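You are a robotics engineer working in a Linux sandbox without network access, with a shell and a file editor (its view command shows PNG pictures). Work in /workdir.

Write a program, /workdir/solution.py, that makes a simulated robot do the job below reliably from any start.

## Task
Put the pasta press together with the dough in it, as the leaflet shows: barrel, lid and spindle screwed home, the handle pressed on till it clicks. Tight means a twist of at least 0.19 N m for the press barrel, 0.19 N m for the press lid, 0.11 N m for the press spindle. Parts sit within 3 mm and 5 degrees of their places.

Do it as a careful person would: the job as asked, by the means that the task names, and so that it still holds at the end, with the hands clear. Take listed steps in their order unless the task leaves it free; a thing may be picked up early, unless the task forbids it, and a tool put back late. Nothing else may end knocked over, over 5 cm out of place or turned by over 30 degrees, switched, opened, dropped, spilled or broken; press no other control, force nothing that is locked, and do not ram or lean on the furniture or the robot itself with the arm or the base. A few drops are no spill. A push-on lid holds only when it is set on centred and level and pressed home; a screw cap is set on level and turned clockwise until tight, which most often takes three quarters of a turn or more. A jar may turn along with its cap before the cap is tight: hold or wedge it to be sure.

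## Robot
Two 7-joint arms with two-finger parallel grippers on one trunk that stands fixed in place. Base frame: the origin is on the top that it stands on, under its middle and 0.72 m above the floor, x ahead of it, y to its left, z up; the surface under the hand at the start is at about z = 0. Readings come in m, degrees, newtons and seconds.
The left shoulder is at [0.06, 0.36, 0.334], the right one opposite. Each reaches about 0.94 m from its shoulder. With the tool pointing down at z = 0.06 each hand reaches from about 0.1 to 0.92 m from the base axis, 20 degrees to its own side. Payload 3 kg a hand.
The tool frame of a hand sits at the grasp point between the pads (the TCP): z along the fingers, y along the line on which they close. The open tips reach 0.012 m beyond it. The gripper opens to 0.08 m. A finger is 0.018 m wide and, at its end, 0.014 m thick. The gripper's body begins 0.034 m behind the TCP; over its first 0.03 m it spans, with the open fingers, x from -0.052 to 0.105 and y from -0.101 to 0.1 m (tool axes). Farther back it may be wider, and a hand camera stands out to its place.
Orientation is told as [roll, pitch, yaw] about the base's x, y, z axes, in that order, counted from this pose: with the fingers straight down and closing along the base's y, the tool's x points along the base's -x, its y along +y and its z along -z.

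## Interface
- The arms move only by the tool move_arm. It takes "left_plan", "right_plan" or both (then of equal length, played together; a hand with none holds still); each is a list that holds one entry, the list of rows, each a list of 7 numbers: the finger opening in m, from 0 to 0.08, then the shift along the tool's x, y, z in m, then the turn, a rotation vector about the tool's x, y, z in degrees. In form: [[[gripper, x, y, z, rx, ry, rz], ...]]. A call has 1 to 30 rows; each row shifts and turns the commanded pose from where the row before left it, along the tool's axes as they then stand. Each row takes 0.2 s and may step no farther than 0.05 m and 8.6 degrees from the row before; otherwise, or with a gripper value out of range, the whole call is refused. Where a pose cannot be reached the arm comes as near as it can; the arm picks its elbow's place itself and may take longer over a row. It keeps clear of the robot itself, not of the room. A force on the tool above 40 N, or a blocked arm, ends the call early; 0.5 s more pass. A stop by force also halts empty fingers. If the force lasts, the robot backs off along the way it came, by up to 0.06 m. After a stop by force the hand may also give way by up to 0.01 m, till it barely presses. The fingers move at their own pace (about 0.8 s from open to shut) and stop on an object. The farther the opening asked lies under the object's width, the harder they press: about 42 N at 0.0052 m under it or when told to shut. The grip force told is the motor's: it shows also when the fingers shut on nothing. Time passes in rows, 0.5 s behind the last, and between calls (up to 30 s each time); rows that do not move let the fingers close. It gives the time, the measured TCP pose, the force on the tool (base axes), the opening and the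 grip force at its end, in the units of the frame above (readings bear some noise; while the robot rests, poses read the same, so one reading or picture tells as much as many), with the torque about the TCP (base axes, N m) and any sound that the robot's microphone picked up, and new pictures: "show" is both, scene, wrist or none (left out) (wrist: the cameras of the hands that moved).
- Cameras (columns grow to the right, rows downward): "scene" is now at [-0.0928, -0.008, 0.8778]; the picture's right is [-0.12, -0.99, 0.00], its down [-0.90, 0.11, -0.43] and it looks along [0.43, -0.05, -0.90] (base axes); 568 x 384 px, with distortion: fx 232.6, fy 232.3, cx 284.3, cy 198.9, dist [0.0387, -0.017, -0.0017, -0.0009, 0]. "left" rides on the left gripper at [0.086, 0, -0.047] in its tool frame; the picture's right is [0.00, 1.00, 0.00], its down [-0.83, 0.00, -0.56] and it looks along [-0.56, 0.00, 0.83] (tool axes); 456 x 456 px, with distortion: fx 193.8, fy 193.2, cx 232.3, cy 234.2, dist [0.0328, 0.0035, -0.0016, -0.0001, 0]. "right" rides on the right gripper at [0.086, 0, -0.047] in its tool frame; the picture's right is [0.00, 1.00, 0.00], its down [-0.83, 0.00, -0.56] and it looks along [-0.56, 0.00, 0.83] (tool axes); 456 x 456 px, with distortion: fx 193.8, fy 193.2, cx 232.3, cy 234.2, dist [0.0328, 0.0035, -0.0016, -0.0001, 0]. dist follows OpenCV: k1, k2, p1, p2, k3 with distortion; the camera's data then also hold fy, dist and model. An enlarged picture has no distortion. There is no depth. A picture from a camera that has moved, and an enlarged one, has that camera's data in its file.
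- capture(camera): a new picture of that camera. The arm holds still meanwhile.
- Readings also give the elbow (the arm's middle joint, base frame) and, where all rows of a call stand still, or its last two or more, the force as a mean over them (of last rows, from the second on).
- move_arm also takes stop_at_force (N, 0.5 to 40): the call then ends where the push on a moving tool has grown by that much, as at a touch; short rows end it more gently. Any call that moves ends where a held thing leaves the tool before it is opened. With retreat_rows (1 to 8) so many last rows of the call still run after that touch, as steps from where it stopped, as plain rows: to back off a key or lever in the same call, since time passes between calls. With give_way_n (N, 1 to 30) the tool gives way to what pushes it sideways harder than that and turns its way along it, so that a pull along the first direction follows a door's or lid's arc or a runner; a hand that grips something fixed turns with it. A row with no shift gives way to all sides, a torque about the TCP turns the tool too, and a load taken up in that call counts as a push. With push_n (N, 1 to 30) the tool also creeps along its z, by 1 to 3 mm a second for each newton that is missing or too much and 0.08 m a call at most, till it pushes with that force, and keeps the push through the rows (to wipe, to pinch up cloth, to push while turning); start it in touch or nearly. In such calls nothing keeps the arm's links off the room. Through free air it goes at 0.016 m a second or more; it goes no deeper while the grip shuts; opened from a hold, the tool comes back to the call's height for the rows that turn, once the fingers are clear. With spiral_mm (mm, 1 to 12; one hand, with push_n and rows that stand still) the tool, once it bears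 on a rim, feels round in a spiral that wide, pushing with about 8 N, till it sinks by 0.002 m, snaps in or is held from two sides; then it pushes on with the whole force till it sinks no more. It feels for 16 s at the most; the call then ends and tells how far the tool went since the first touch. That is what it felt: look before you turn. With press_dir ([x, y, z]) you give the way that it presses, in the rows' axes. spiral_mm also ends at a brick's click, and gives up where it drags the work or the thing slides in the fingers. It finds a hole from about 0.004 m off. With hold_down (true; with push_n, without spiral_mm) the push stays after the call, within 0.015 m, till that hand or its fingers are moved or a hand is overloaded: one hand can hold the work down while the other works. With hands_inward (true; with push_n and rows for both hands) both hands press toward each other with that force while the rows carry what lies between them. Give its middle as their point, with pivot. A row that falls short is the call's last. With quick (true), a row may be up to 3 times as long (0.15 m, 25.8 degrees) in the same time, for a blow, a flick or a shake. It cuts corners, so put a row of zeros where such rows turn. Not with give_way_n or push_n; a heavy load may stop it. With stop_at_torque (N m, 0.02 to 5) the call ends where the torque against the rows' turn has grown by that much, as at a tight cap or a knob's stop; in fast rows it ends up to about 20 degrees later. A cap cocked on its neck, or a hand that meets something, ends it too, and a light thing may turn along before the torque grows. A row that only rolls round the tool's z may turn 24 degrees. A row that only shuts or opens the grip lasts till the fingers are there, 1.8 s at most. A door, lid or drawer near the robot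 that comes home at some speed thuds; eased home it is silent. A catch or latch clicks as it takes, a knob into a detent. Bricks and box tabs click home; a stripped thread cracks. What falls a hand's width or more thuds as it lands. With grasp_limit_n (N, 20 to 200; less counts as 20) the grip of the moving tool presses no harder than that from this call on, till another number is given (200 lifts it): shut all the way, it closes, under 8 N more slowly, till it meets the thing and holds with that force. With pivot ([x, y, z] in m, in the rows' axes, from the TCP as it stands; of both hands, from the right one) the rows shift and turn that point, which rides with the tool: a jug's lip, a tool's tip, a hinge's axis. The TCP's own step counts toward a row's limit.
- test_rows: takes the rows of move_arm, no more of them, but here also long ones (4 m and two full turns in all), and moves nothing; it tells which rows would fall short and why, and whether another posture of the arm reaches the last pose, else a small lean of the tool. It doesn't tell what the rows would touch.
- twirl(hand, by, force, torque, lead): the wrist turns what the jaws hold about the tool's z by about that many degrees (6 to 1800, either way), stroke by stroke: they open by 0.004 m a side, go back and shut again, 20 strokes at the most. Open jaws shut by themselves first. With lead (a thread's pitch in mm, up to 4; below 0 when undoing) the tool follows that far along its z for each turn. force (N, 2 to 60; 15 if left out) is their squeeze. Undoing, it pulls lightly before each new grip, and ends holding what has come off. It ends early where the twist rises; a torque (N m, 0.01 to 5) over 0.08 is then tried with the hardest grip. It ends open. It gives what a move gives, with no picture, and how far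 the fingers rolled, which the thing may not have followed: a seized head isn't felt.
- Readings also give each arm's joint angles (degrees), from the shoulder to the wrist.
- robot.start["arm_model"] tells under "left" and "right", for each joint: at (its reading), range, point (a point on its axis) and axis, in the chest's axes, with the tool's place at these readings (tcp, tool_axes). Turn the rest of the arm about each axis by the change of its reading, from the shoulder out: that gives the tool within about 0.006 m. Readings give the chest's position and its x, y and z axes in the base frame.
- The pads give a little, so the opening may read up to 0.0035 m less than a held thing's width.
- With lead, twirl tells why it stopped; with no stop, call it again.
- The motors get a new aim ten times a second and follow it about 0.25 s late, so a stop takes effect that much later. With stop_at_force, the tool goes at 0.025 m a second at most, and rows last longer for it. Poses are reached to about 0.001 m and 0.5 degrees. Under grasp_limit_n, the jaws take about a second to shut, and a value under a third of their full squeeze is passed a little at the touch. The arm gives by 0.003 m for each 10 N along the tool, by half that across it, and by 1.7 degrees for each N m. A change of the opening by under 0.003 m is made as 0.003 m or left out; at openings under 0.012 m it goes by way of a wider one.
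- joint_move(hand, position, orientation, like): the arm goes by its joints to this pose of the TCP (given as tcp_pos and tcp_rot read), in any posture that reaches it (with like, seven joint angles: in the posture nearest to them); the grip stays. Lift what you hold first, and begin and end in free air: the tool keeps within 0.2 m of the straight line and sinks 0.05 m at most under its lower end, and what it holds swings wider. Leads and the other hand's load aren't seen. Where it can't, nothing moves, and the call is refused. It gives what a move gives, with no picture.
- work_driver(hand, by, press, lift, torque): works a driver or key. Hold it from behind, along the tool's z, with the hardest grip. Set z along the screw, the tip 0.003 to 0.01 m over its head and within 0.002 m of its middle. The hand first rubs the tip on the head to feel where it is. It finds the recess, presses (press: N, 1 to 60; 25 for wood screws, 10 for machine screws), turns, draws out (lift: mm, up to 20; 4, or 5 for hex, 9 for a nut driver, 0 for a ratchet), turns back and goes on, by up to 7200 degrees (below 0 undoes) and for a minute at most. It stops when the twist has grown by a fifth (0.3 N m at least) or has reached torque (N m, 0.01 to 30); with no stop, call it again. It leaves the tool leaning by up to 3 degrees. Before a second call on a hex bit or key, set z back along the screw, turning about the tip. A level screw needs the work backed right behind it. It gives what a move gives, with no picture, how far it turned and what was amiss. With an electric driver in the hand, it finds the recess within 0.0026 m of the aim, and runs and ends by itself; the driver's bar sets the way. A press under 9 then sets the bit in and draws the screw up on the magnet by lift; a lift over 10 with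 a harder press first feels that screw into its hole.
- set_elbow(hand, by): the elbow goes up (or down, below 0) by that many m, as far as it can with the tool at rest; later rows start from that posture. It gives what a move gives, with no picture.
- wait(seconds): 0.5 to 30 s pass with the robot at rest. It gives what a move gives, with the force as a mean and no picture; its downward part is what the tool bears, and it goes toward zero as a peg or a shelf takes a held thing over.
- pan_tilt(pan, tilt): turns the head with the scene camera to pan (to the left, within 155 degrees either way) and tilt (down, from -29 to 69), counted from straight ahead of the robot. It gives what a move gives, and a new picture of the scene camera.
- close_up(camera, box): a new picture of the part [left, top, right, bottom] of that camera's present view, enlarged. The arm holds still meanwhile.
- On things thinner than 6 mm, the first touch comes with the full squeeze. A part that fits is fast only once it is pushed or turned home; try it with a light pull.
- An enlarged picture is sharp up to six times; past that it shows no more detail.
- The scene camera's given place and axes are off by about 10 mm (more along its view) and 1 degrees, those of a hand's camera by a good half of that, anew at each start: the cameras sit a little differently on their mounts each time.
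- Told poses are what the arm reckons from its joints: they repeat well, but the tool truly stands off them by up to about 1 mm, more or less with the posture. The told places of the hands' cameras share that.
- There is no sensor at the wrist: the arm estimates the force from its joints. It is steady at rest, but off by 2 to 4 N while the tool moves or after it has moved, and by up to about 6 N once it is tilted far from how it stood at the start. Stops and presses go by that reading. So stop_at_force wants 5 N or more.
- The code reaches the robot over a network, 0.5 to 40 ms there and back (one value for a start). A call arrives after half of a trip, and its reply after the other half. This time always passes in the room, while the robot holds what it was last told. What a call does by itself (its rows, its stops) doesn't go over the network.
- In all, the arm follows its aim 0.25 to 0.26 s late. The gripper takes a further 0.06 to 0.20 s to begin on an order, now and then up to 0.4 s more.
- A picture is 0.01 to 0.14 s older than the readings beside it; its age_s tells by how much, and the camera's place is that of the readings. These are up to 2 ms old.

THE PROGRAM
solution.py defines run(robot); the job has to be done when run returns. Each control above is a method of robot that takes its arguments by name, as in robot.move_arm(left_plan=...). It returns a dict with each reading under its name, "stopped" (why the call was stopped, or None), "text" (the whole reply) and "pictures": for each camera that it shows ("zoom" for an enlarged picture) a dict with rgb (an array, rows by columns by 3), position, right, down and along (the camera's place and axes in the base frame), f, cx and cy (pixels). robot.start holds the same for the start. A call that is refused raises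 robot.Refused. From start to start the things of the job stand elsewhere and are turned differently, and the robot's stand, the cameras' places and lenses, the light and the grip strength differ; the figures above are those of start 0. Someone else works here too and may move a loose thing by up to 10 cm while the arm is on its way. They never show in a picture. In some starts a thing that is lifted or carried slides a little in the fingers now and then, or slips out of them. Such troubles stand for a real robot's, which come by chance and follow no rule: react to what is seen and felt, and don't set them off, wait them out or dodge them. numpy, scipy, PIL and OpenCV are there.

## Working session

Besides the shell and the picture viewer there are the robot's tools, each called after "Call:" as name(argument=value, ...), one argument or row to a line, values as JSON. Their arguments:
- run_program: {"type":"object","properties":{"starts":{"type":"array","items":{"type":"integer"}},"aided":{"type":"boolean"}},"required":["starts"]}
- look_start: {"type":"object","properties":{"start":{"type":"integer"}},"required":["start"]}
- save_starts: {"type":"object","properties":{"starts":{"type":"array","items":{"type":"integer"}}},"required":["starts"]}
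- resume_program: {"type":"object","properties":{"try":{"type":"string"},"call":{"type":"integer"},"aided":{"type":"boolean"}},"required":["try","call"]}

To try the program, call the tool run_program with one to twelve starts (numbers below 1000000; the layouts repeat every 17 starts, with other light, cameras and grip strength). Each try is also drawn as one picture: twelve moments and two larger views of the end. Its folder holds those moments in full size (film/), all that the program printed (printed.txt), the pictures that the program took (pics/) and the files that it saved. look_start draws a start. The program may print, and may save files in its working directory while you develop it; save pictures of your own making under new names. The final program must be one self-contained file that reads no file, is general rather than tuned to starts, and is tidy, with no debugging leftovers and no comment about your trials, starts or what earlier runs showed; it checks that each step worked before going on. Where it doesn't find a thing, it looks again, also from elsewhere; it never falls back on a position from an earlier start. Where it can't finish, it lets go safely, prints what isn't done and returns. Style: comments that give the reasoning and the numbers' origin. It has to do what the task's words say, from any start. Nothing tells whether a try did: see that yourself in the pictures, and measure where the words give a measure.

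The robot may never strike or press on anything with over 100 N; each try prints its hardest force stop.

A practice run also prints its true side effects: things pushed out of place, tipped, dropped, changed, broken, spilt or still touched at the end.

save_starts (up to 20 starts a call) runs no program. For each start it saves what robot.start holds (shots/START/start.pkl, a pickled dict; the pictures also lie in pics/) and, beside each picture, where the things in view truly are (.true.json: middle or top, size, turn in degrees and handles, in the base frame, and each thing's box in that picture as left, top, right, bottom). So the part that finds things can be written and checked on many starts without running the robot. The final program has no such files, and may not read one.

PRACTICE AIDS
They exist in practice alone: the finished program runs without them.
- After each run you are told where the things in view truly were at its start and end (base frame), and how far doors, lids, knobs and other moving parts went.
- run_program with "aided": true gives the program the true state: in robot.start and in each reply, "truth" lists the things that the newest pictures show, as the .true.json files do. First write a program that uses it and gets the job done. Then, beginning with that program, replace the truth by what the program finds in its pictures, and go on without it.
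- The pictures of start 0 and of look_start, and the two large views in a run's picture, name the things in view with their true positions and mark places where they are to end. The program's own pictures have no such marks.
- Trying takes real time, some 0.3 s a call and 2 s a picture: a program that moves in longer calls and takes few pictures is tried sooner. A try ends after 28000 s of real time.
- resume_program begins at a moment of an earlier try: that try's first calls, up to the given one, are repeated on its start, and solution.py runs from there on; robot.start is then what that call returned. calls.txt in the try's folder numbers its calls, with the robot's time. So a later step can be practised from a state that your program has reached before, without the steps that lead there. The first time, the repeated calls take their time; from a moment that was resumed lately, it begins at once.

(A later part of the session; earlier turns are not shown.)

```bash
cd /workdir/dev; cat src/76_holds.py src/80_scene.py src/82_moving.py
```

```text
# ------------------------------------------------- ways to hold each part

class Hold(NamedTuple):
    grasp: np.ndarray  # the tool's pose in the part's frame
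    width: float
    cost: float = 0.0  # set against the merit of the postures that it allows


class Held(NamedTuple):
    part: Part
    hold: Hold


def across(width, *rows):
    """Holds across a round part, from rows of (height on its axis, tilt from its top, how far the
    TCP stays short of the axis, cost), in mm and degrees. A tilted hold comes in two: with the
    camera toward the part's foot, where it sees best what that meets, and away from it."""
    return [Hold(pose(height * MM * Z, turn(Y, sign * tilt) @ TOOL_DOWN) @ pose(-short * MM * Z), width * MM,
                 cost + 0.4 * (sign > 0))
            for height, tilt, short, cost in rows for sign in ((-1, 1) if tilt % 180 else (-1,))]


def along_handle(width, x, tilts, cost):
    """Holds across the handle at x mm from its middle, from all four sides."""
    return [Hold(pose((x * MM, 0, 0.0095), turn(X, roll) @ turn(Y, tilt) @ TOOL_DOWN) @ pose(-0.0045 * Z),
                 (width[roll % 180 // 90]) * MM, cost + abs(tilt) / 100)
            for roll in (0, 90, 180, 270) for tilt in tilts]


# The pads span -5 to 12 mm along the tool and the palm begins at -34: the heights keep the tips
# off the table and the part off the palm.
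HOLDS = {
    DIE: across(37.9, (17.5, 0, 0, 0), (12, 25, 4, 0.2), (11, 45, 6, 0.4), (11, 65, 5, 0.5), (8, 90, 3, 0.5)),
    BARREL: across(46.8, (82, 0, 0, 0), (79, 35, 2, 0.1), (78, 45, 2, 0.05), (75, 55, 3, 0), (71, 65, 4, 0.1),
                   (62, 78, 4, 0.3), (45, 90, 3, 0.6)) + across(54, (10, 180, 0, 0.3), (7, 135, 3, 0.5)),
    DOUGH: across(34.8, (46, 0, 0, 0), (42, 25, 3, 0.1), (38, 45, 3, 0.1), (37, 60, 3, 0.3), (34, 75, 3, 0.4),
                  (25, 90, 3, 0.4)),
    PISTON: across(15.8, (26, 0, 0, 0), (24, 25, 4.5, 0.3), (23.5, 45, 7, 0.5), (21, 90, 0, 0.5))
    + across(38.2, (14.5, 0, 0, 0.3), (10, 25, 6, 0.4), (9, 45, 8, 0.4), (6, 90, 4, 0.5), (3, 135, 6, 0.5), (0, 180, 0, 0.3)),
    LID: across(55.4, (16, 0, 0, 0), (12, 25, 4, 0.3), (11, 45, 6, 0.5), (9, 90, 3, 0.5), (7, 135, 6, 0.5), (5, 180, 0, 0.3))
    + across(26, (32, 0, 0, 0.4)),
    SPINDLE: across(25.7, (78, 0, 0, 0), (75.5, 40, 5, 0.1), (75.5, 52, 4.5, 0), (75.5, 65, 4, 0.05), (75.5, 78, 4, 0.1))
    + across(12, (35, 90, 5.5, 0.5), (25, 125, 8, 0.6)),
    HANDLE: along_handle((21.8, 18.8), 0, (0, -20, 20), 0) + along_handle((17.4, 17.4), 55, (0, 35), 0.5)
    + along_handle((17.4, 17.4), -55, (0, -35), 0.5),
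}
# For tight places. The last of the spindle's pinches the faces of its collar, with the tips 1.2 mm over the shank.
SPARE_HOLDS = {
    BARREL: across(46.8, (82, 20, 1, 0.4), (84, 62, 4, 0.4), (84, 80, 4, 0.5), (50, 80, 2, 0.5), (30, 80, 2, 0.6),
                   (30, 105, 3, 0.8)) + across(54, (7, 80, 4, 0.7), (7, 110, 4, 0.8), (8, 158, 2, 0.6)),
    DOUGH: across(34.8, (40, 60, 3, 0.3), (38, 82, 3, 0.4), (28, 82, 3, 0.4)),
    SPINDLE: across(25.7, (76, 90, 4, 0.2), (76, 110, 4, 0.5))
    + across(12, (55, 65, 6.5, 0.5), (55, 90, 5.5, 0.4), (35, 70, 6.5, 0.6), (12, 90, 5.5, 0.8), (12, 120, 7.5, 0.8))
    + [Hold(pose(0.076 * Z, turn(Y, 90) @ turn(Z, half) @ TOOL_DOWN) @ pose(-0.0192 * Z), 0.0119, 1.0) for half in (90, 270)],
    HANDLE: along_handle((17.4, 17.4), 38, (0, 20), 0.5) + along_handle((17.4, 17.4), -38, (0, -20), 0.5),
}
STAND_OFF, HOVER, LIFT = 0.07, 0.025, 0.04  # before a grasp, over a seat, after a grasp or letting go
CLEARANCE = 0.016  # the jaws open this much wider than what they take or let go


def ends(part, at):
    """The die and the dough are the same either way up."""
    return [at, at @ pose(2 * part.shape.middle, turn(X, 180))][:1 + (part in (DIE, DOUGH))]


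def alike(part, at, step=15):
    """The poses that are the same as this one, as far as holding the part goes. For a round
    part that lies, these have y level or nearly so: the jaws close along it."""
    if part is HANDLE:
        return [at, at @ pose(rotation=turn(Z, 180))]
    found = []
    for end in ends(part, at):
        axis = end[:3, 2]
        if abs(axis[2]) > 0.9:
            sides = turn(Z, np.arange(0, 360, step)) @ Y
        else:
            sides = turn(axis, np.add.outer((0, 180), 0.8 * np.arange(-45, 46, step)).ravel()) @ np.cross(Z, axis)
        for x in unit(np.cross(sides, axis)):
            found.append(pose(end[:3, 3], np.array([x, np.cross(axis, x), axis]).T))
    return found


def lowest_finger(tool, opening):
    """The height of the fingers' lowest point; the tips' corners stand out of their balls."""
    tips = grid((-0.009, 0.009), np.array([-1, 1]) * (opening / 2 + 0.014), [TIP])
    balls = np.vstack([hand_balls(opening)[len(PALM_BALLS):], np.c_[tips, np.zeros(4)]])
    return (apply(tool, balls[:, :3])[..., 2] - balls[:, 3]).min(-1)


def off_table(tools, opening):
    """Raised until the tips clear the table by more than the 1 mm that a tool may stand off its told place."""
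    return shifted(tools, np.maximum(1.5 * MM - lowest_finger(tools, opening), 0)[..., None] * Z)


def backed(tool, by):
    return tool @ pose(-by * Z)


class Seat(NamedTuple):
    """Where a part is put, upright, on the axis of its base (the stand, the holder or a spot
    on the table). Heights are those of the part's foot."""
    mouth: float  # where it begins to enter
    rest: float  # where it rests when let go
    home: float  # where it ends, screwed or pressed
    guide: Optional[Part] = None  # what it is aimed by
    inside: float = 0.0  # how deep it has to be in a bore that the fingers cannot enter
    lead: float = 0.0  # mm a turn
    twist: float = 0.0  # N m that count as tight
    doubt: float = 0.003  # how far off a picture may tell its height there

    @property
    def turns(self):
        return (self.rest - self.home) / (self.lead * MM)


# In the leaflet's order.
SEATS = {
    DIE: Seat(0.110, 0.1021, 0.1021, SOCKET, inside=0.002),
    BARREL: Seat(0.118, 0.106, 0.100, LAID_DIE, lead=2, twist=0.19),
    DOUGH: Seat(0.195, 0.118, 0.118, BARREL, inside=0.015, doubt=0.006),
    PISTON: Seat(0.195, 0.168, 0.168, BARREL, inside=0.008),
    LID: Seat(0.195, 0.189, 0.183, BARREL, lead=2, twist=0.19),
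    SPINDLE: Seat(0.217, 0.210, 0.194, LID, lead=4, twist=0.11, doubt=0.007),
    HANDLE: Seat(0.2878, 0.277, 0.276, SQUARE),
}
OWNER = {SOCKET: STAND, LAID_DIE: STAND, SQUARE: SPINDLE}  # guides that are only a piece of a thing
IN_HOLDER = Seat(0.036, 0.005, 0.005, HOLDER, inside=0.02)
ON_SPOT = Seat(0.0, 0.0, 0.0)


def release_height(seat, hold):
    """How low the part's foot is brought before it is let go, or None where the hold does not allow it."""
    if not seat.inside:
        return seat.rest
    depth = min(lowest_finger(hold.grasp, hold.width) - 1.5 * MM, seat.mouth - seat.rest, 0.032)
    return seat.mouth - depth if depth >= seat.inside else None


def steep(sight):
    """Does a camera look down on a rim enough (20 degrees) to tell its distance?"""
    return unit(sight)[2] > 0.34


def lookout(part, hold, seat):
    """The nearest pose, from that over the seat, at which the hand's camera sees the seat's guide
    past the fingers and the part. A hand that lies low has to nod for that."""
    over = shifted(hold.grasp, (seat.mouth + HOVER) * Z)
    top = seat.guide.shape.bounds[1, 2]
    rim = seat.guide.cloud[seat.guide.cloud[:, 2] > top - 0.013] + (seat.mouth - top) * Z
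    rim = np.vstack([rim, rim * [1.4, 1.4, 1]])  # an outline shows only against what is round it
    hand, nod, tried = hand_shape(hold.width), np.sign(-over[2, 0]), []
    tries = grid((0, 20, 40), (0, 0.035, 0.06), (0.03, 0.06, 0, -0.03), (0, 0.03, 0.06))
    for pitch, aside, back, up in tries[np.argsort(tries[:, 0] / 500 + np.linalg.norm(tries[:, 1:] - [0, 0.03, 0], axis=1))]:
        tool = shifted(over @ pose((0, aside, -back), turn(Y, nod * pitch)), up * Z)
        if apply(tool @ inverse(hold.grasp), part.cloud)[:, 2].min() < seat.mouth + HOVER - 2 * MM:
            continue
        points = apply(inverse(tool), rim)
        seen = ((unit(points - CAMERA) @ CAMERA_AXIS > 0.68) & ~hand.hides(points, CAMERA)
                & ~part.shape.hides(apply(hold.grasp, points), apply(hold.grasp, CAMERA)))
        tried.append((seen.mean() * (1 if steep(apply(tool, CAMERA) - seat.mouth * Z) else 0.3), tool))
        if tried[-1][0] > 0.85:
            break
    return inverse(over) @ max(tried, key=lambda t: t[0])[1]


def serves(part, hold):
    """Can the part go into the press in this hold? The spindle has to be turned and the handle
    pressed without letting go, so these are held from straight above."""
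    tilt, aside = angle_between(hold.grasp[:3, 2], -Z), np.hypot(*hold.grasp[:2, 3])
    if part is SPINDLE:
        return tilt < 3 and aside < 2 * MM
    if part is HANDLE:
        return tilt < 25 and aside < 8 * MM
    return tilt < 85 and release_height(SEATS[part], hold) is not None
# ------------------------------------------------------ what is known of the table

class Scene:
    """Where the things were last seen, and the relief of everything else."""

    MAP_CELL, MAP_CORNER, MAP_SIZE = 5 * MM, np.array([-0.2, -1.1]), (220, 440)

    def __init__(self):
        self.loose = {}  # the stand, the holder and the parts that are not in the press: their poses
        self.fitted = {}  # the parts in the press: the heights of their feet
        self.hole = None  # which way the hole in the handle faces, once that has been looked at
        self.reliefs = {}  # by vantage
        self.cells = self.MAP_CORNER + (grid(*map(np.arange, self.MAP_SIZE)) + 0.5) * self.MAP_CELL
        self.seen = np.zeros(len(self.cells), bool)
        self.rough = np.zeros((0, 3))

    def on_axis(self, height):
        return shifted(self.loose[STAND], height * Z)

    def things(self, *but):
        press = {part: self.on_axis(height) for part, height in self.fitted.items() if STAND in self.loose}
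        return [(part, at) for part, at in {**self.loose, **press}.items() if part not in but]

    def shapes(self, *but):
        return [(part.shape, at) for part, at in self.things(*but)]

    def points(self, *but):
        return np.vstack([self.rough] + [apply(at, part.cloud) for part, at in self.things(*but)])

    def crowded(self, part, at, things):
        """Would the part reach well into one of the things?"""
        body = apply(at, part.cloud[::7])
        return any(thing.shape.holds(apply(inverse(place), body)).mean() > 0.12
                   or np.linalg.norm(apply(place, thing.shape.middle) - apply(at, part.shape.middle)) < 0.01
                   for thing, place in things)

    def add_relief(self, vantage, views, robot):
        """Keep what stands out over the table's noise (7 mm), but not the robot (balls) and the
        known things: those have exact shapes, and some will move."""
        points = relief(views)
        points = points[(points[:, 2] > 7 * MM) & (np.abs(points[:, 1] - vantage[1]) < 0.34)]
        points = points[ball_gaps(points[:, None], np.zeros(1), robot[:, :3], robot[:, 3]) > 0.03]
        self.reliefs[vantage] = points
        self.seen |= in_sight(views[-1], np.c_[self.cells, np.zeros(len(self.cells))])
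        known = np.vstack([[[-1, 0, 0]]] + [apply(at, part.cloud) for part, at in self.things()])
        solid, plan = cKDTree(known), cKDTree(known[:, :2])
        heights = np.zeros(self.MAP_SIZE)
        for key, points in self.reliefs.items():
            # Highlights on metal seem to lie at any depth, so all over a thing's plan view goes, too.
            points = points[(solid.query(points, distance_upper_bound=0.03)[0] > 0.02)
                            & (plan.query(points[:, :2], distance_upper_bound=0.03)[0] > 0.008)]
            self.reliefs[key] = points
            cells = ((points[:, :2] - self.MAP_CORNER) / self.MAP_CELL).astype(int)
            inside = ((cells >= 0) & (cells < self.MAP_SIZE)).all(1)
            np.maximum.at(heights, tuple(cells[inside].T), points[inside, 2])
        # The arm's shadow moves between the pictures and shows as low thin lines, and a chance match
        # as a speck. So a low thing has to be 2 cm broad, and a higher one cover six cells.
        heights = ndimage.grey_closing(heights, 3)
        patches = ndimage.label(heights > 0.018, np.ones((3, 3)))[0]
        real = (patches > 0) & (np.bincount(patches.ravel())[patches] >= 6)
        heights = np.where(real, heights, ndimage.grey_opening(heights, 4)) - 3 * MM
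        # Ahead of the robot, ground that no picture has shown counts as built up.
        heights.flat[~self.seen & (self.cells[:, 0] > 0.45)] = CEILING
        tops, feet = heights.ravel(), ndimage.minimum_filter(heights, 3).ravel()
        self.rough = np.vstack([np.c_[self.cells, tops - down][tops - down > np.maximum(feet - MM, 0)]
                                for down in np.arange(0, CEILING, 8 * MM)])

    def spots(self, part, count=5):
        """Bare places for setting the part down: near the stand, apart from each other."""
        spots = grid(np.arange(0.15, 0.56, 0.02), np.arange(-0.7, 0.71, 0.02), [0])
        room = cKDTree(self.points(part)[:, :2]).query(spots[:, :2])[0] - part.shape.bounds[1, 0]
        for shoulder in SHOULDER.values():
            room[np.linalg.norm(spots[:, :2] - shoulder[:2], axis=1) < 0.2] = 0
        merit = 4 * np.minimum(room, 0.06) - np.linalg.norm(spots - self.loose[STAND][:3, 3], axis=1)
        found = []
        for i in np.argsort(-merit):
            if room[i] > 0.022 and len(found) < count and all(np.linalg.norm(spots[i] - s) > 0.09 for s in found):
                found.append(spots[i])
        return [pose(spot) for spot in found]
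# --------------------------------------------------------- moving the two arms

# The idle arm waits folded, with its hand high and out to its own side.
PARKED = np.array([-50.0, -35, 0, 130, 0, 75, -45])
NO_LOAD = np.zeros((0, 4))


def load_balls(held):
    if not held:
        return NO_LOAD
    points = apply(inverse(held.hold.grasp), held.part.shape.cloud(0.012))
    return np.c_[points, np.full(len(points), 0.006)]


class Move(NamedTuple):
    merit: float
    choice: int  # which of the strokes offered
    stroke: np.ndarray
    joints: np.ndarray


class Mover:
    """Plans for one arm at a time, with the other one parked."""

    def __init__(self, link, scene):
        self.scene = scene
        self.arms = [Arm(link, side) for side in SHOULDER]
        self.active, self.posture = None, None  # the arm that set out last, and where to
        self.floor = CEILING  # until the table has been surveyed, the arms keep above all that may be on it
        # After a failure, chance is added to the merits so that something else is tried.
        self.restless, self.chance = 0.0, np.random.default_rng(0)
        self.shunned = {arm: [] for arm in self.arms}
        self.mishaps = []  # tool poses at which a grasp went wrong

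    @property
    def carrier(self):
        return next((arm for arm in self.arms if arm.held), None)

    def partner(self, arm):
        return self.arms[arm is self.arms[0]]

    def space(self, arm, but=(), beside=None, load=NO_LOAD):
        """The arm's room beside the other arm's balls, by default those of its parked posture."""
        beside = robot_balls(self.partner(arm).side, PARKED) if beside is None else beside
        return Space(arm.side, self.scene.points(*but), beside + [0, 0, 0, SELF_MARGIN], load, self.floor,
                     self.shunned[arm])

    def moves(self, space, strokes, opening, costs=0.0, **options):
        """The strokes that the arm can make, the best first."""
        strokes = np.array(strokes)
        if not len(strokes):
            return []
        arm = self.arms[space.side == "right"]
        merits, joints = space.rate(strokes, opening, arm.joints, **options)
        merits = merits - costs - self.restless * self.chance.random(len(strokes))
        merits[lowest_finger(strokes.reshape(-1, 4, 4), opening).reshape(len(strokes), -1).min(1) < -1.2 * MM] = -np.inf
        return [Move(merits[i], i, strokes[i], joints[i]) for i in np.argsort(-merits) if np.isfinite(merits[i])]

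    def either(self, moves_of):
        """The arm with the better moves, and those; the one that is out already saves time."""
        options = [(arm, moves_of(arm)) for arm in self.arms]
        return max(options, key=lambda o: o[1][0].merit + 0.7 * (o[0] is self.active) if o[1] else -np.inf)

    def reach(self, arm, joints):
        """Take the arm to a posture by a way that is clear; False where there is none."""
        partner = self.partner(arm)
        beside = np.vstack([robot_balls(partner.side, partner.joints), placed(partner.tool, load_balls(partner.held))])
        way = self.space(arm, beside=beside, load=load_balls(arm.held)).path(arm.joints, joints, arm.opening)
        return bool(way) and arm.swing(way)

    def park(self, arm):
        if gap(arm.tool, tool_poses(arm.side, PARKED)[0])[0] > 0.02 and not self.reach(arm, PARKED):
            raise Trouble(f"the {arm.side} arm has no way to its side")

    def begin(self, arm, moves, alone=True):
        """Bring the hand to the start of the first of the moves to which there is a way."""
        if alone:
            self.park(self.partner(arm))
        self.active = arm
        for move in moves[:4]:
            self.posture = move.joints
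            if self.reach(arm, move.joints):
                arm.settle(move.stroke[0], 1.5 * MM)
                return move
            self.shun()
        raise Trouble(f"the {arm.side} arm finds no way")

    def shun(self):
        if self.posture is not None:
            self.shunned[self.active].append(self.posture)
        self.posture = None
```

```bash
cd /workdir/dev; cat src/84_looking.py; cat src/60_arm.py
```

```text
# -------------------------------------------------------------------- looking

# From 0.48 m up a hand camera sees 0.65 m of the table's depth past its fingers. The first four
# vantages cover what the arms reach; the others see behind things and farther out.
VANTAGE_HEIGHT = 0.48
VANTAGES = [(0.32, 0.2), (0.32, -0.2), (0.32, 0.6), (0.32, -0.6)]
MORE_VANTAGES = [(0.5, 0.0), (0.2, 0.0), (0.5, 0.4), (0.5, -0.4), (0.2, 0.75), (0.2, -0.75)]
STEREO = 0.055 * np.array([X, Y, -X, -Y, 0 * X])
# Worths: a thing in plain view has 0.55 to 0.8, a chance likeness under 0.45, mostly far under.
SURE, LIKELY, FAINT = 0.55, 0.36, 0.25
HOLE_SHOWS = 0.48  # the handle's hole has about 0.7, a plain face up to 0.3
ON_AXIS = freedom_of([(X, 3 * MM), (Y, 3 * MM), (Z, 0.7 * MM)], [(Z, 8)])


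def corners(part, at):
    return apply(at, part.cloud[::5])


class Looker:
    def __init__(self, mover):
        self.mover, self.scene = mover, mover.scene
        self.eyes = {arm: Eye(arm) for arm in mover.arms}
        self.misled = []  # (part, spot) where a close look did not find what was expected

    def calibrate(self, arm):
        """With the hand above all that may be on the table; where the fingers do not stand out
        against what lies below them, again from a little aside."""
        start = shifted(arm.tool, max(CEILING + 0.07 - arm.tool[2, 3], 0) * Z)
        for aside in 0.06 * np.array([0 * X, -X, X, Y, -Y]):
            arm.settle(shifted(start, aside), 5 * MM)
            if self.eyes[arm].calibrate():
                return
        raise Trouble(f"the {arm.side} camera cannot make out its fingers")

    def survey(self, wanted, near=None):
        """Look down on the table until the wanted things are found: from all usual vantages, or,
        given a spot, from the nearest first. After troubles, the vantages are varied."""
        vantages = VANTAGES + MORE_VANTAGES
        if near is not None:
            vantages.sort(key=lambda v: np.hypot(*(v - near[:2])) + 0.25 * (v in MORE_VANTAGES))
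        worths, vary = {}, min(self.mover.restless / 8, 0.07)
        for part in wanted:
            self.scene.loose.pop(part, None)
        for count, vantage in enumerate(vantages, 1):
            self.look_down(vantage, self.mover.chance.uniform(-vary, vary, 2), wanted, worths)
            enough = SURE if count < len(VANTAGES) else LIKELY + 0.05
            if (near is not None or count >= len(VANTAGES)) and all(
                    worths.get(p, 0) > enough for p in wanted if p is not BOARD):
                break

    def look_down(self, vantage, aside, wanted, worths):
        mover, scene = self.mover, self.scene
        arm = mover.arms[vantage[1] < 0]
        eye = self.eyes[arm]
        yaws = np.array([0, 20, -20, 180, 45, -45, 90, -90])
        # Leaning the hand back by 20 degrees puts the clear part of the picture straight down.
        tools = pose([*(vantage + aside), VANTAGE_HEIGHT], turn(Z, yaws) @ TOOL_DOWN @ turn(Y, 20)) @ pose(-eye.mount[:3, 3])
        moves = mover.moves(mover.space(arm), [pose(STEREO) @ tool for tool in tools], WIDE,
                            0.5 * np.abs(np.sin(np.radians(yaws))))
        if not moves:
            return
        stroke, views = mover.begin(arm, moves).stroke, []
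        if arm.asked < WIDE and not arm.held:
            arm.jaws(WIDE)
        for tool in stroke:
            arm.settle(tool, 5 * MM, 0.025)
            views.append(eye.snap())
        if eye.cast is None:
            eye.cast = colour_cast(views[-1])
            for view in views:
                view.cast = eye.cast
        for part in wanted:
            self.pick_out(eye, views, part, vantage, worths)
        robot = np.vstack([robot_balls(a.side, a.joints) for a in mover.arms] + [TRUNK_BALLS])
        scene.add_relief(vantage, views, robot)

    def pick_out(self, eye, views, part, vantage, worths):
        """Try a part's likely places in enlarged pictures, and note the best."""
        scene = self.scene
        if worths.get(part, 0) > 0.68:
            return
        others = scene.shapes(part)
        fits = search(views, part, vantage, 0.36, others)
        if STAND in scene.loose and part in SEATS and np.hypot(*(scene.loose[STAND][:2, 3] - vantage)) < 0.4:
            for floor in {0.1, *(h + p.shape.bounds[1, 2] for p, h in scene.fitted.items() if p in (BARREL, LID))}:
                fits += search(views, part, scene.loose[STAND][:2, 3], 0.07 if floor == 0.1 else 0.02, others, floor)
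        tried = []
        for value, at in sorted(fits, key=lambda f: -f[0]):
            spot = apply(at, part.shape.middle)
            if value < FAINT or len(tried) == 6 or worths.get(part, 0) > value + 0.25:
                break
            if any(np.linalg.norm(spot - s) < 0.025 for s in tried) or scene.crowded(part, at, scene.things(part)):
                continue
            tried.append(spot)
            value, at = self.study(eye, part, at, views)
            value -= 0.12 * sum(p is part and np.linalg.norm(spot - s) < 0.015 for p, s in self.misled)
            if value > worths.get(part, LIKELY):
                worths[part], scene.loose[part] = value, at

    def study(self, eye, part, at, wide=()):
        """A close-up of a loose thing that is known roughly; every way of resting is tried anew."""
        view, others = eye.close_up(corners(part, at), 0.02), self.scene.shapes(part)
        floor = max(apply(at, part.cloud)[:, 2].min() - 0.005, 0)
        value, at = matched([view], part, [at], 0.012, others)
        fit = max([(value + 0.01, at)] + search([view], part, apply(at, part.shape.middle), 0.015, others, floor),
                  key=lambda f: f[0])
        value, at = grounded([*wide, view], part, fit, others)
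        if part in (STAND, HOLDER, BOARD):  # these stand level, and it is the place of their tops that counts
            at = pose(apply(at, part.shape.bounds[1] * Z) * [1, 1, 0], aligning(at[:3, 2], Z) @ at[:3, :3])
        return value, at

    def locate(self, arm, part, again=False):
        """Where a loose thing is, seen from near by."""
        eye, at, others = self.eyes[arm], self.scene.loose[part], self.scene.shapes(part)
        if again:
            view = eye.close_up(corners(part, at), 0.008)
            value, at = grounded([view], part, matched([view], part, [at], 0.004, others), others)
        else:
            value, at = self.study(eye, part, at)
        if value < FAINT:
            spot = apply(self.scene.loose[part], part.shape.middle)
            self.misled.append((part, spot))
            raise Lost(part, spot, f"the {part.name} is not where it was")
        if part is HANDLE:
            at = facing(at, self.scene.hole)
        self.scene.loose[part] = at
        return at

    def in_hand(self, arm):
        """Measure how the part sits in the fingers. Between the pads it can only slide and swivel."""
        part, hold = arm.held
        tool = arm.tool
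        at, (x, y, z) = tool @ inverse(hold.grasp), tool[:3, :3].T
        view = self.eyes[arm].close_up(corners(part, at), 0.012)
        view.own = view.own[:1]
        freedom = freedom_of([(x, 2 * MM), (z, 2 * MM), (y, 0.3 * MM)], [(y, 3), (x, 0.7), (z, 0.7)])
        model = squeezed(round(arm.opening, 4)) if part is DOUGH else part
        value, found = matched([view], model, [at], 0.003, self.scene.shapes(), freedom)
        if value < SURE:
            swivels = [tool @ pose(rotation=turn(Y, a)) @ inverse(hold.grasp) for a in range(-60, 61, 6)]
            wider = matched([view], model, swivels, 0.012, self.scene.shapes(), freedom, 4)
            value, found = max((value, found), (wider[0] - 0.05, wider[1]), key=lambda f: f[0])
        # The grip tells that it is there, so a faint fit will do, and any that bears out what was known.
        if value < FAINT / 2 and (gap(at, found)[0] > 3 * MM or gap(at, found)[1] > 4):
            raise Trouble(f"cannot make out the {part.name} in the hand")
        arm.held = Held(part, hold._replace(grasp=inverse(found) @ tool))

    def aim(self, arm, seat, base, again):
        """The base's pose as this arm's camera sees it; that takes out the arm's own error, too.
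        Looking again from nearer, the guide may be hidden or edge-on; then it stays as it is."""
        scene, guide, eye = self.scene, seat.guide, self.eyes[arm]
        owner = OWNER.get(guide, guide)
        lift = pose(scene.fitted.get(owner, 0) * Z)
        at, others = pose(base[:3, 3] * [1, 1, 0], base[:3, :3]) @ lift, scene.shapes(owner, DIE)
        whole = eye.view(eye.lens)
        edges = apply(at, guide.shape.edges(apply(inverse(at), whole.eye), 2 * MM)[0])
        if again and (in_sight(whole, edges, others).mean() < 0.45 or not steep(whole.eye - base[:3, 3] - seat.mouth * Z)):
            return base
        view = eye.close_up(edges, 0.01 if again else 0.016)
        starts = [at @ pose(rotation=turn(Z, a)) for a in (range(0, 90, 6) if guide is SQUARE else [0])]
        fit = matched([view], guide, starts, 0.005, others, ON_AXIS, 4)
        if fit[0] < SURE and not again:  # screwing can walk the stand by a centimetre
            aside = pose(0.009 * turn(Z, np.arange(0, 360, 60)) @ X)
            fit = max([fit] + [matched([view], guide, a @ starts, 0.006, others, ON_AXIS) for a in aside], key=lambda f: f[0])
        if fit[0] > (LIKELY if again else FAINT):
            return fit[1] @ inverse(lift)
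        if again:
            return base
        raise Lost(HOLDER if guide is HOLDER else STAND, base[:3, 3], f"the {guide.name} is not where it was")

    def overlook(self, tools):
        """Bring a hand to the best of the poses, by preference the one that is out already."""
        mover = self.mover
        arm, moves = mover.either(lambda arm: mover.moves(mover.space(arm), np.array(tools)[:, None], WIDE))
        mover.begin(arm, moves)
        return arm

    def in_press(self, part, arm=None):
        """Look at the part on the press's axis, from where the arm is if one is named. Gives the
        part's pose, or None unless it sits there straight."""
        scene, seat = self.scene, SEATS[part]
        if not arm:
            top = scene.on_axis(max(seat.rest + part.shape.bounds[1, 2], seat.mouth))
            # The dough lies deep in the barrel, so the camera has to be nearly over it.
            lean = TOOL_DOWN @ turn(Y, 22 * (part is DOUGH))
            tools = backed(top @ pose(rotation=turn(Z, np.arange(0, 360, 30)) @ lean), 0.07)
            arm = self.mover.active
            if not any(distance < 0.04 and angle < 18 for distance, angle in (gap(t, arm.tool) for t in tools)):
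                arm = self.overlook(tools)
        starts = [scene.on_axis(height) for height in {seat.rest, seat.home}]
        view = self.eyes[arm].close_up(corners(part, starts[0]), 0.012)
        if part is HANDLE:
            starts = [starts[0] @ pose(rotation=turn(Z, a)) for a in range(0, 180, 5)]
        freedom = freedom_of([(X, 2 * MM), (Y, 2 * MM), (Z, 3 * MM)], [(X, 2), (Y, 2), (Z, 5)])
        value, at = matched([view], part, starts, 0.004, scene.shapes(part), freedom)
        astray = np.hypot(*(at[:2, 3] - scene.loose[STAND][:2, 3]))
        sits = (value > FAINT and astray < 4 * MM and angle_between(at[:3, 2], Z) < 5
                and seat.home - seat.doubt < at[2, 3] < seat.rest + seat.doubt)
        return at if sits else None

    def find_hole(self):
        """The handle's outline does not tell on which of its four faces it lies. It is looked at
        from both sides; where no face shows the hole, that is underneath."""
        scene = self.scene
        at, signs = scene.loose[HANDLE], [(HOLE_SHOWS, -Z)]
        for side in (1, -1):
            spot, toward = apply(at, HANDLE.shape.middle), side * unit(np.cross(Z, at[:3, 0]))
            headings = np.degrees(np.arctan2(toward[1], toward[0])) + np.array([0, 20, -20])
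            # Between the open fingers, the camera sees a thing 0.12 m ahead and as far below.
            tools = [pose(spot, turn(Z, heading)) @ pose((-0.12, 0, 0.12) * np.array(far), TOOL_DOWN @ turn(Y, lean))
                     @ pose(-self.eyes[self.mover.active].mount[:3, 3])
                     for heading in headings for far in (1, 1.6) for lean in (0, -20)]
            with contextlib.suppress(Trouble):
                view = self.eyes[self.overlook(tools)].close_up(corners(HANDLE, at), 0.01)
                at = matched([view], HANDLE, rolls(at), 0.006, scene.shapes(HANDLE), keep=4)[1]
                signs += [(hole_sign(view, roll), -roll[:3, 2]) for roll in rolls(at)]
        scene.hole = max(signs, key=lambda sign: sign[0])[1]
        scene.loose[HANDLE] = facing(scene.loose[HANDLE], scene.hole)
# ---------------------------------------------------------------------- arms

class Trouble(Exception):
    """A step did not go as it should. The job takes it up again from a fresh look."""


class Hopeless(Exception):
    """Trying again would not help."""


class Hindered(Trouble):
    """An arm did not get where it was sent."""


class Refusal(Trouble):
    """The robot did not take a call."""


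class Lost(Trouble):
    """A thing has to be looked for again, first near a spot."""

    def __init__(self, part, spot, why):
        super().__init__(why)
        self.part, self.spot = part, spot


class Link:
    """The line to the robot; it keeps the newest readings, and counts the clicks heard."""

    def __init__(self, robot):
        self.robot, self.reading, self.clicks = robot, robot.start, 0

    def call(self, control, **arguments):
        try:
            reply = getattr(self.robot, control)(**arguments)
        except self.robot.Refused as refusal:
            raise Refusal(f"{control} was refused: {refusal}") from refusal
        if "left_tcp_pos" in reply:
            self.reading = reply
            self.clicks += bool(re.search("heard.*(snap|click)", reply["text"]))
        return reply


class Arm:
    SHORTEST_LEG, LONGEST_LEG = 12, 70  # degrees of any joint in one joint move

    def __init__(self, link, side):
        self.link, self.side = link, side
        self.asked = min(self.opening, WIDE)  # every row repeats the opening that was last asked for
        self.held = None

    def call(self, control, **arguments):
        """Tells why the call was stopped, if it was. The robot also tells of a loss where a soft
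        thing merely gives, so it is the grip that says whether the part is still there."""
        stopped = self.link.call(control, **arguments)["stopped"]
        if self.held and not self.gripping:
            part, self.held = self.held.part, None
            raise Lost(part, self.tool[:3, 3], f"the {part.name} has slipped out of the fingers")
        return None if stopped and "left the tool" in stopped else stopped

    def read(self, name):
        return np.array(self.link.reading[f"{self.side}_{name}"])

    tool = property(lambda self: told_tool(self.link.reading, self.side))
    joints = property(lambda self: self.read("joint angles"))
    opening = property(lambda self: float(self.read("gripper_width")))
    squeeze = property(lambda self: float(self.read("gripper_force")))
    gripping = property(lambda self: self.squeeze > 0.5 and self.opening > 3 * MM)
    force = property(lambda self: self.read("ft_force"))

    def play(self, steps, **options):
        """Rows from (shift, turn) steps in tool axes. Tells why the call was stopped, if it was."""
        rows = [[float(self.asked), *map(float, step)] for step in steps]
        for i in range(0, len(rows), 30):
            stopped = self.call("move_arm", **{self.side + "_plan": [rows[i:i + 30]]}, **options)
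            if stopped:
                return stopped
        return None

    def slide(self, goal, pace=0.01, **options):
        """A straight move at pace m a row; at 0.01, a bump stays well under 100 N."""
        distance, angle = gap(self.tool, goal)
        way = between(self.tool, goal, int(max(distance / pace, angle / 6)) + 2)
        steps = inverse(way[:-1]) @ way[1:]
        return self.play(np.c_[steps[:, :3, 3], Rotation.from_matrix(steps[:, :3, :3]).as_rotvec(degrees=True)],
                         **options)

    def settle(self, goal, within=0.5 * MM, pace=0.01):
        """A straight move through free air; the arm stops up to 1 mm short, so the rest is added."""
        for _ in range(4):
            distance, angle = gap(self.tool, goal)
            if distance < within and angle < within / MM:
                return
            stopped = self.slide(goal, pace)
            if stopped:
                raise Hindered(f"the {self.side} arm was stopped: {stopped}")
        if gap(self.tool, goal)[0] > within + 2 * MM:
            raise Hindered(f"the {self.side} arm falls short")

    def jaws(self, opening, **options):
        self.asked = float(np.clip(opening, 0, WIDE))
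        self.play(np.zeros((2, 6)), **options)

    def swing(self, way):
        """Go through the postures by joint moves. False where the robot refuses to."""
        return all(self.leg(a, b) for a, b in zip([self.joints, *way], way))

    def leg(self, start, end):
        """One joint move. A long one is halved so that it keeps to the way that was checked,
        and so is a refused one: with a load, the robot takes a wrist through its dead point
        only in short steps."""
        span = np.abs(end - start).max()
        if span <= self.LONGEST_LEG:
            tool = tool_poses(self.side, end)[0]
            angles = Rotation.from_matrix(tool[:3, :3] @ TOOL_DOWN).as_euler("xyz", degrees=True)
            try:
                stopped = self.call("joint_move", hand=self.side, position=tool[:3, 3].tolist(),
                                    orientation=angles.tolist(), like=end.tolist())
            except Refusal:
                if span < self.SHORTEST_LEG:
                    return False
            else:
                if stopped:
                    raise Hindered(f"the {self.side} arm was stopped: {stopped}")
                left = np.abs(self.joints - end).max()
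                return self.leg(self.joints, end) if 10 < left < span - 1 and self.link.reading["stopped"] else True
        return self.leg(start, (start + end) / 2) and self.leg((start + end) / 2, end)
```

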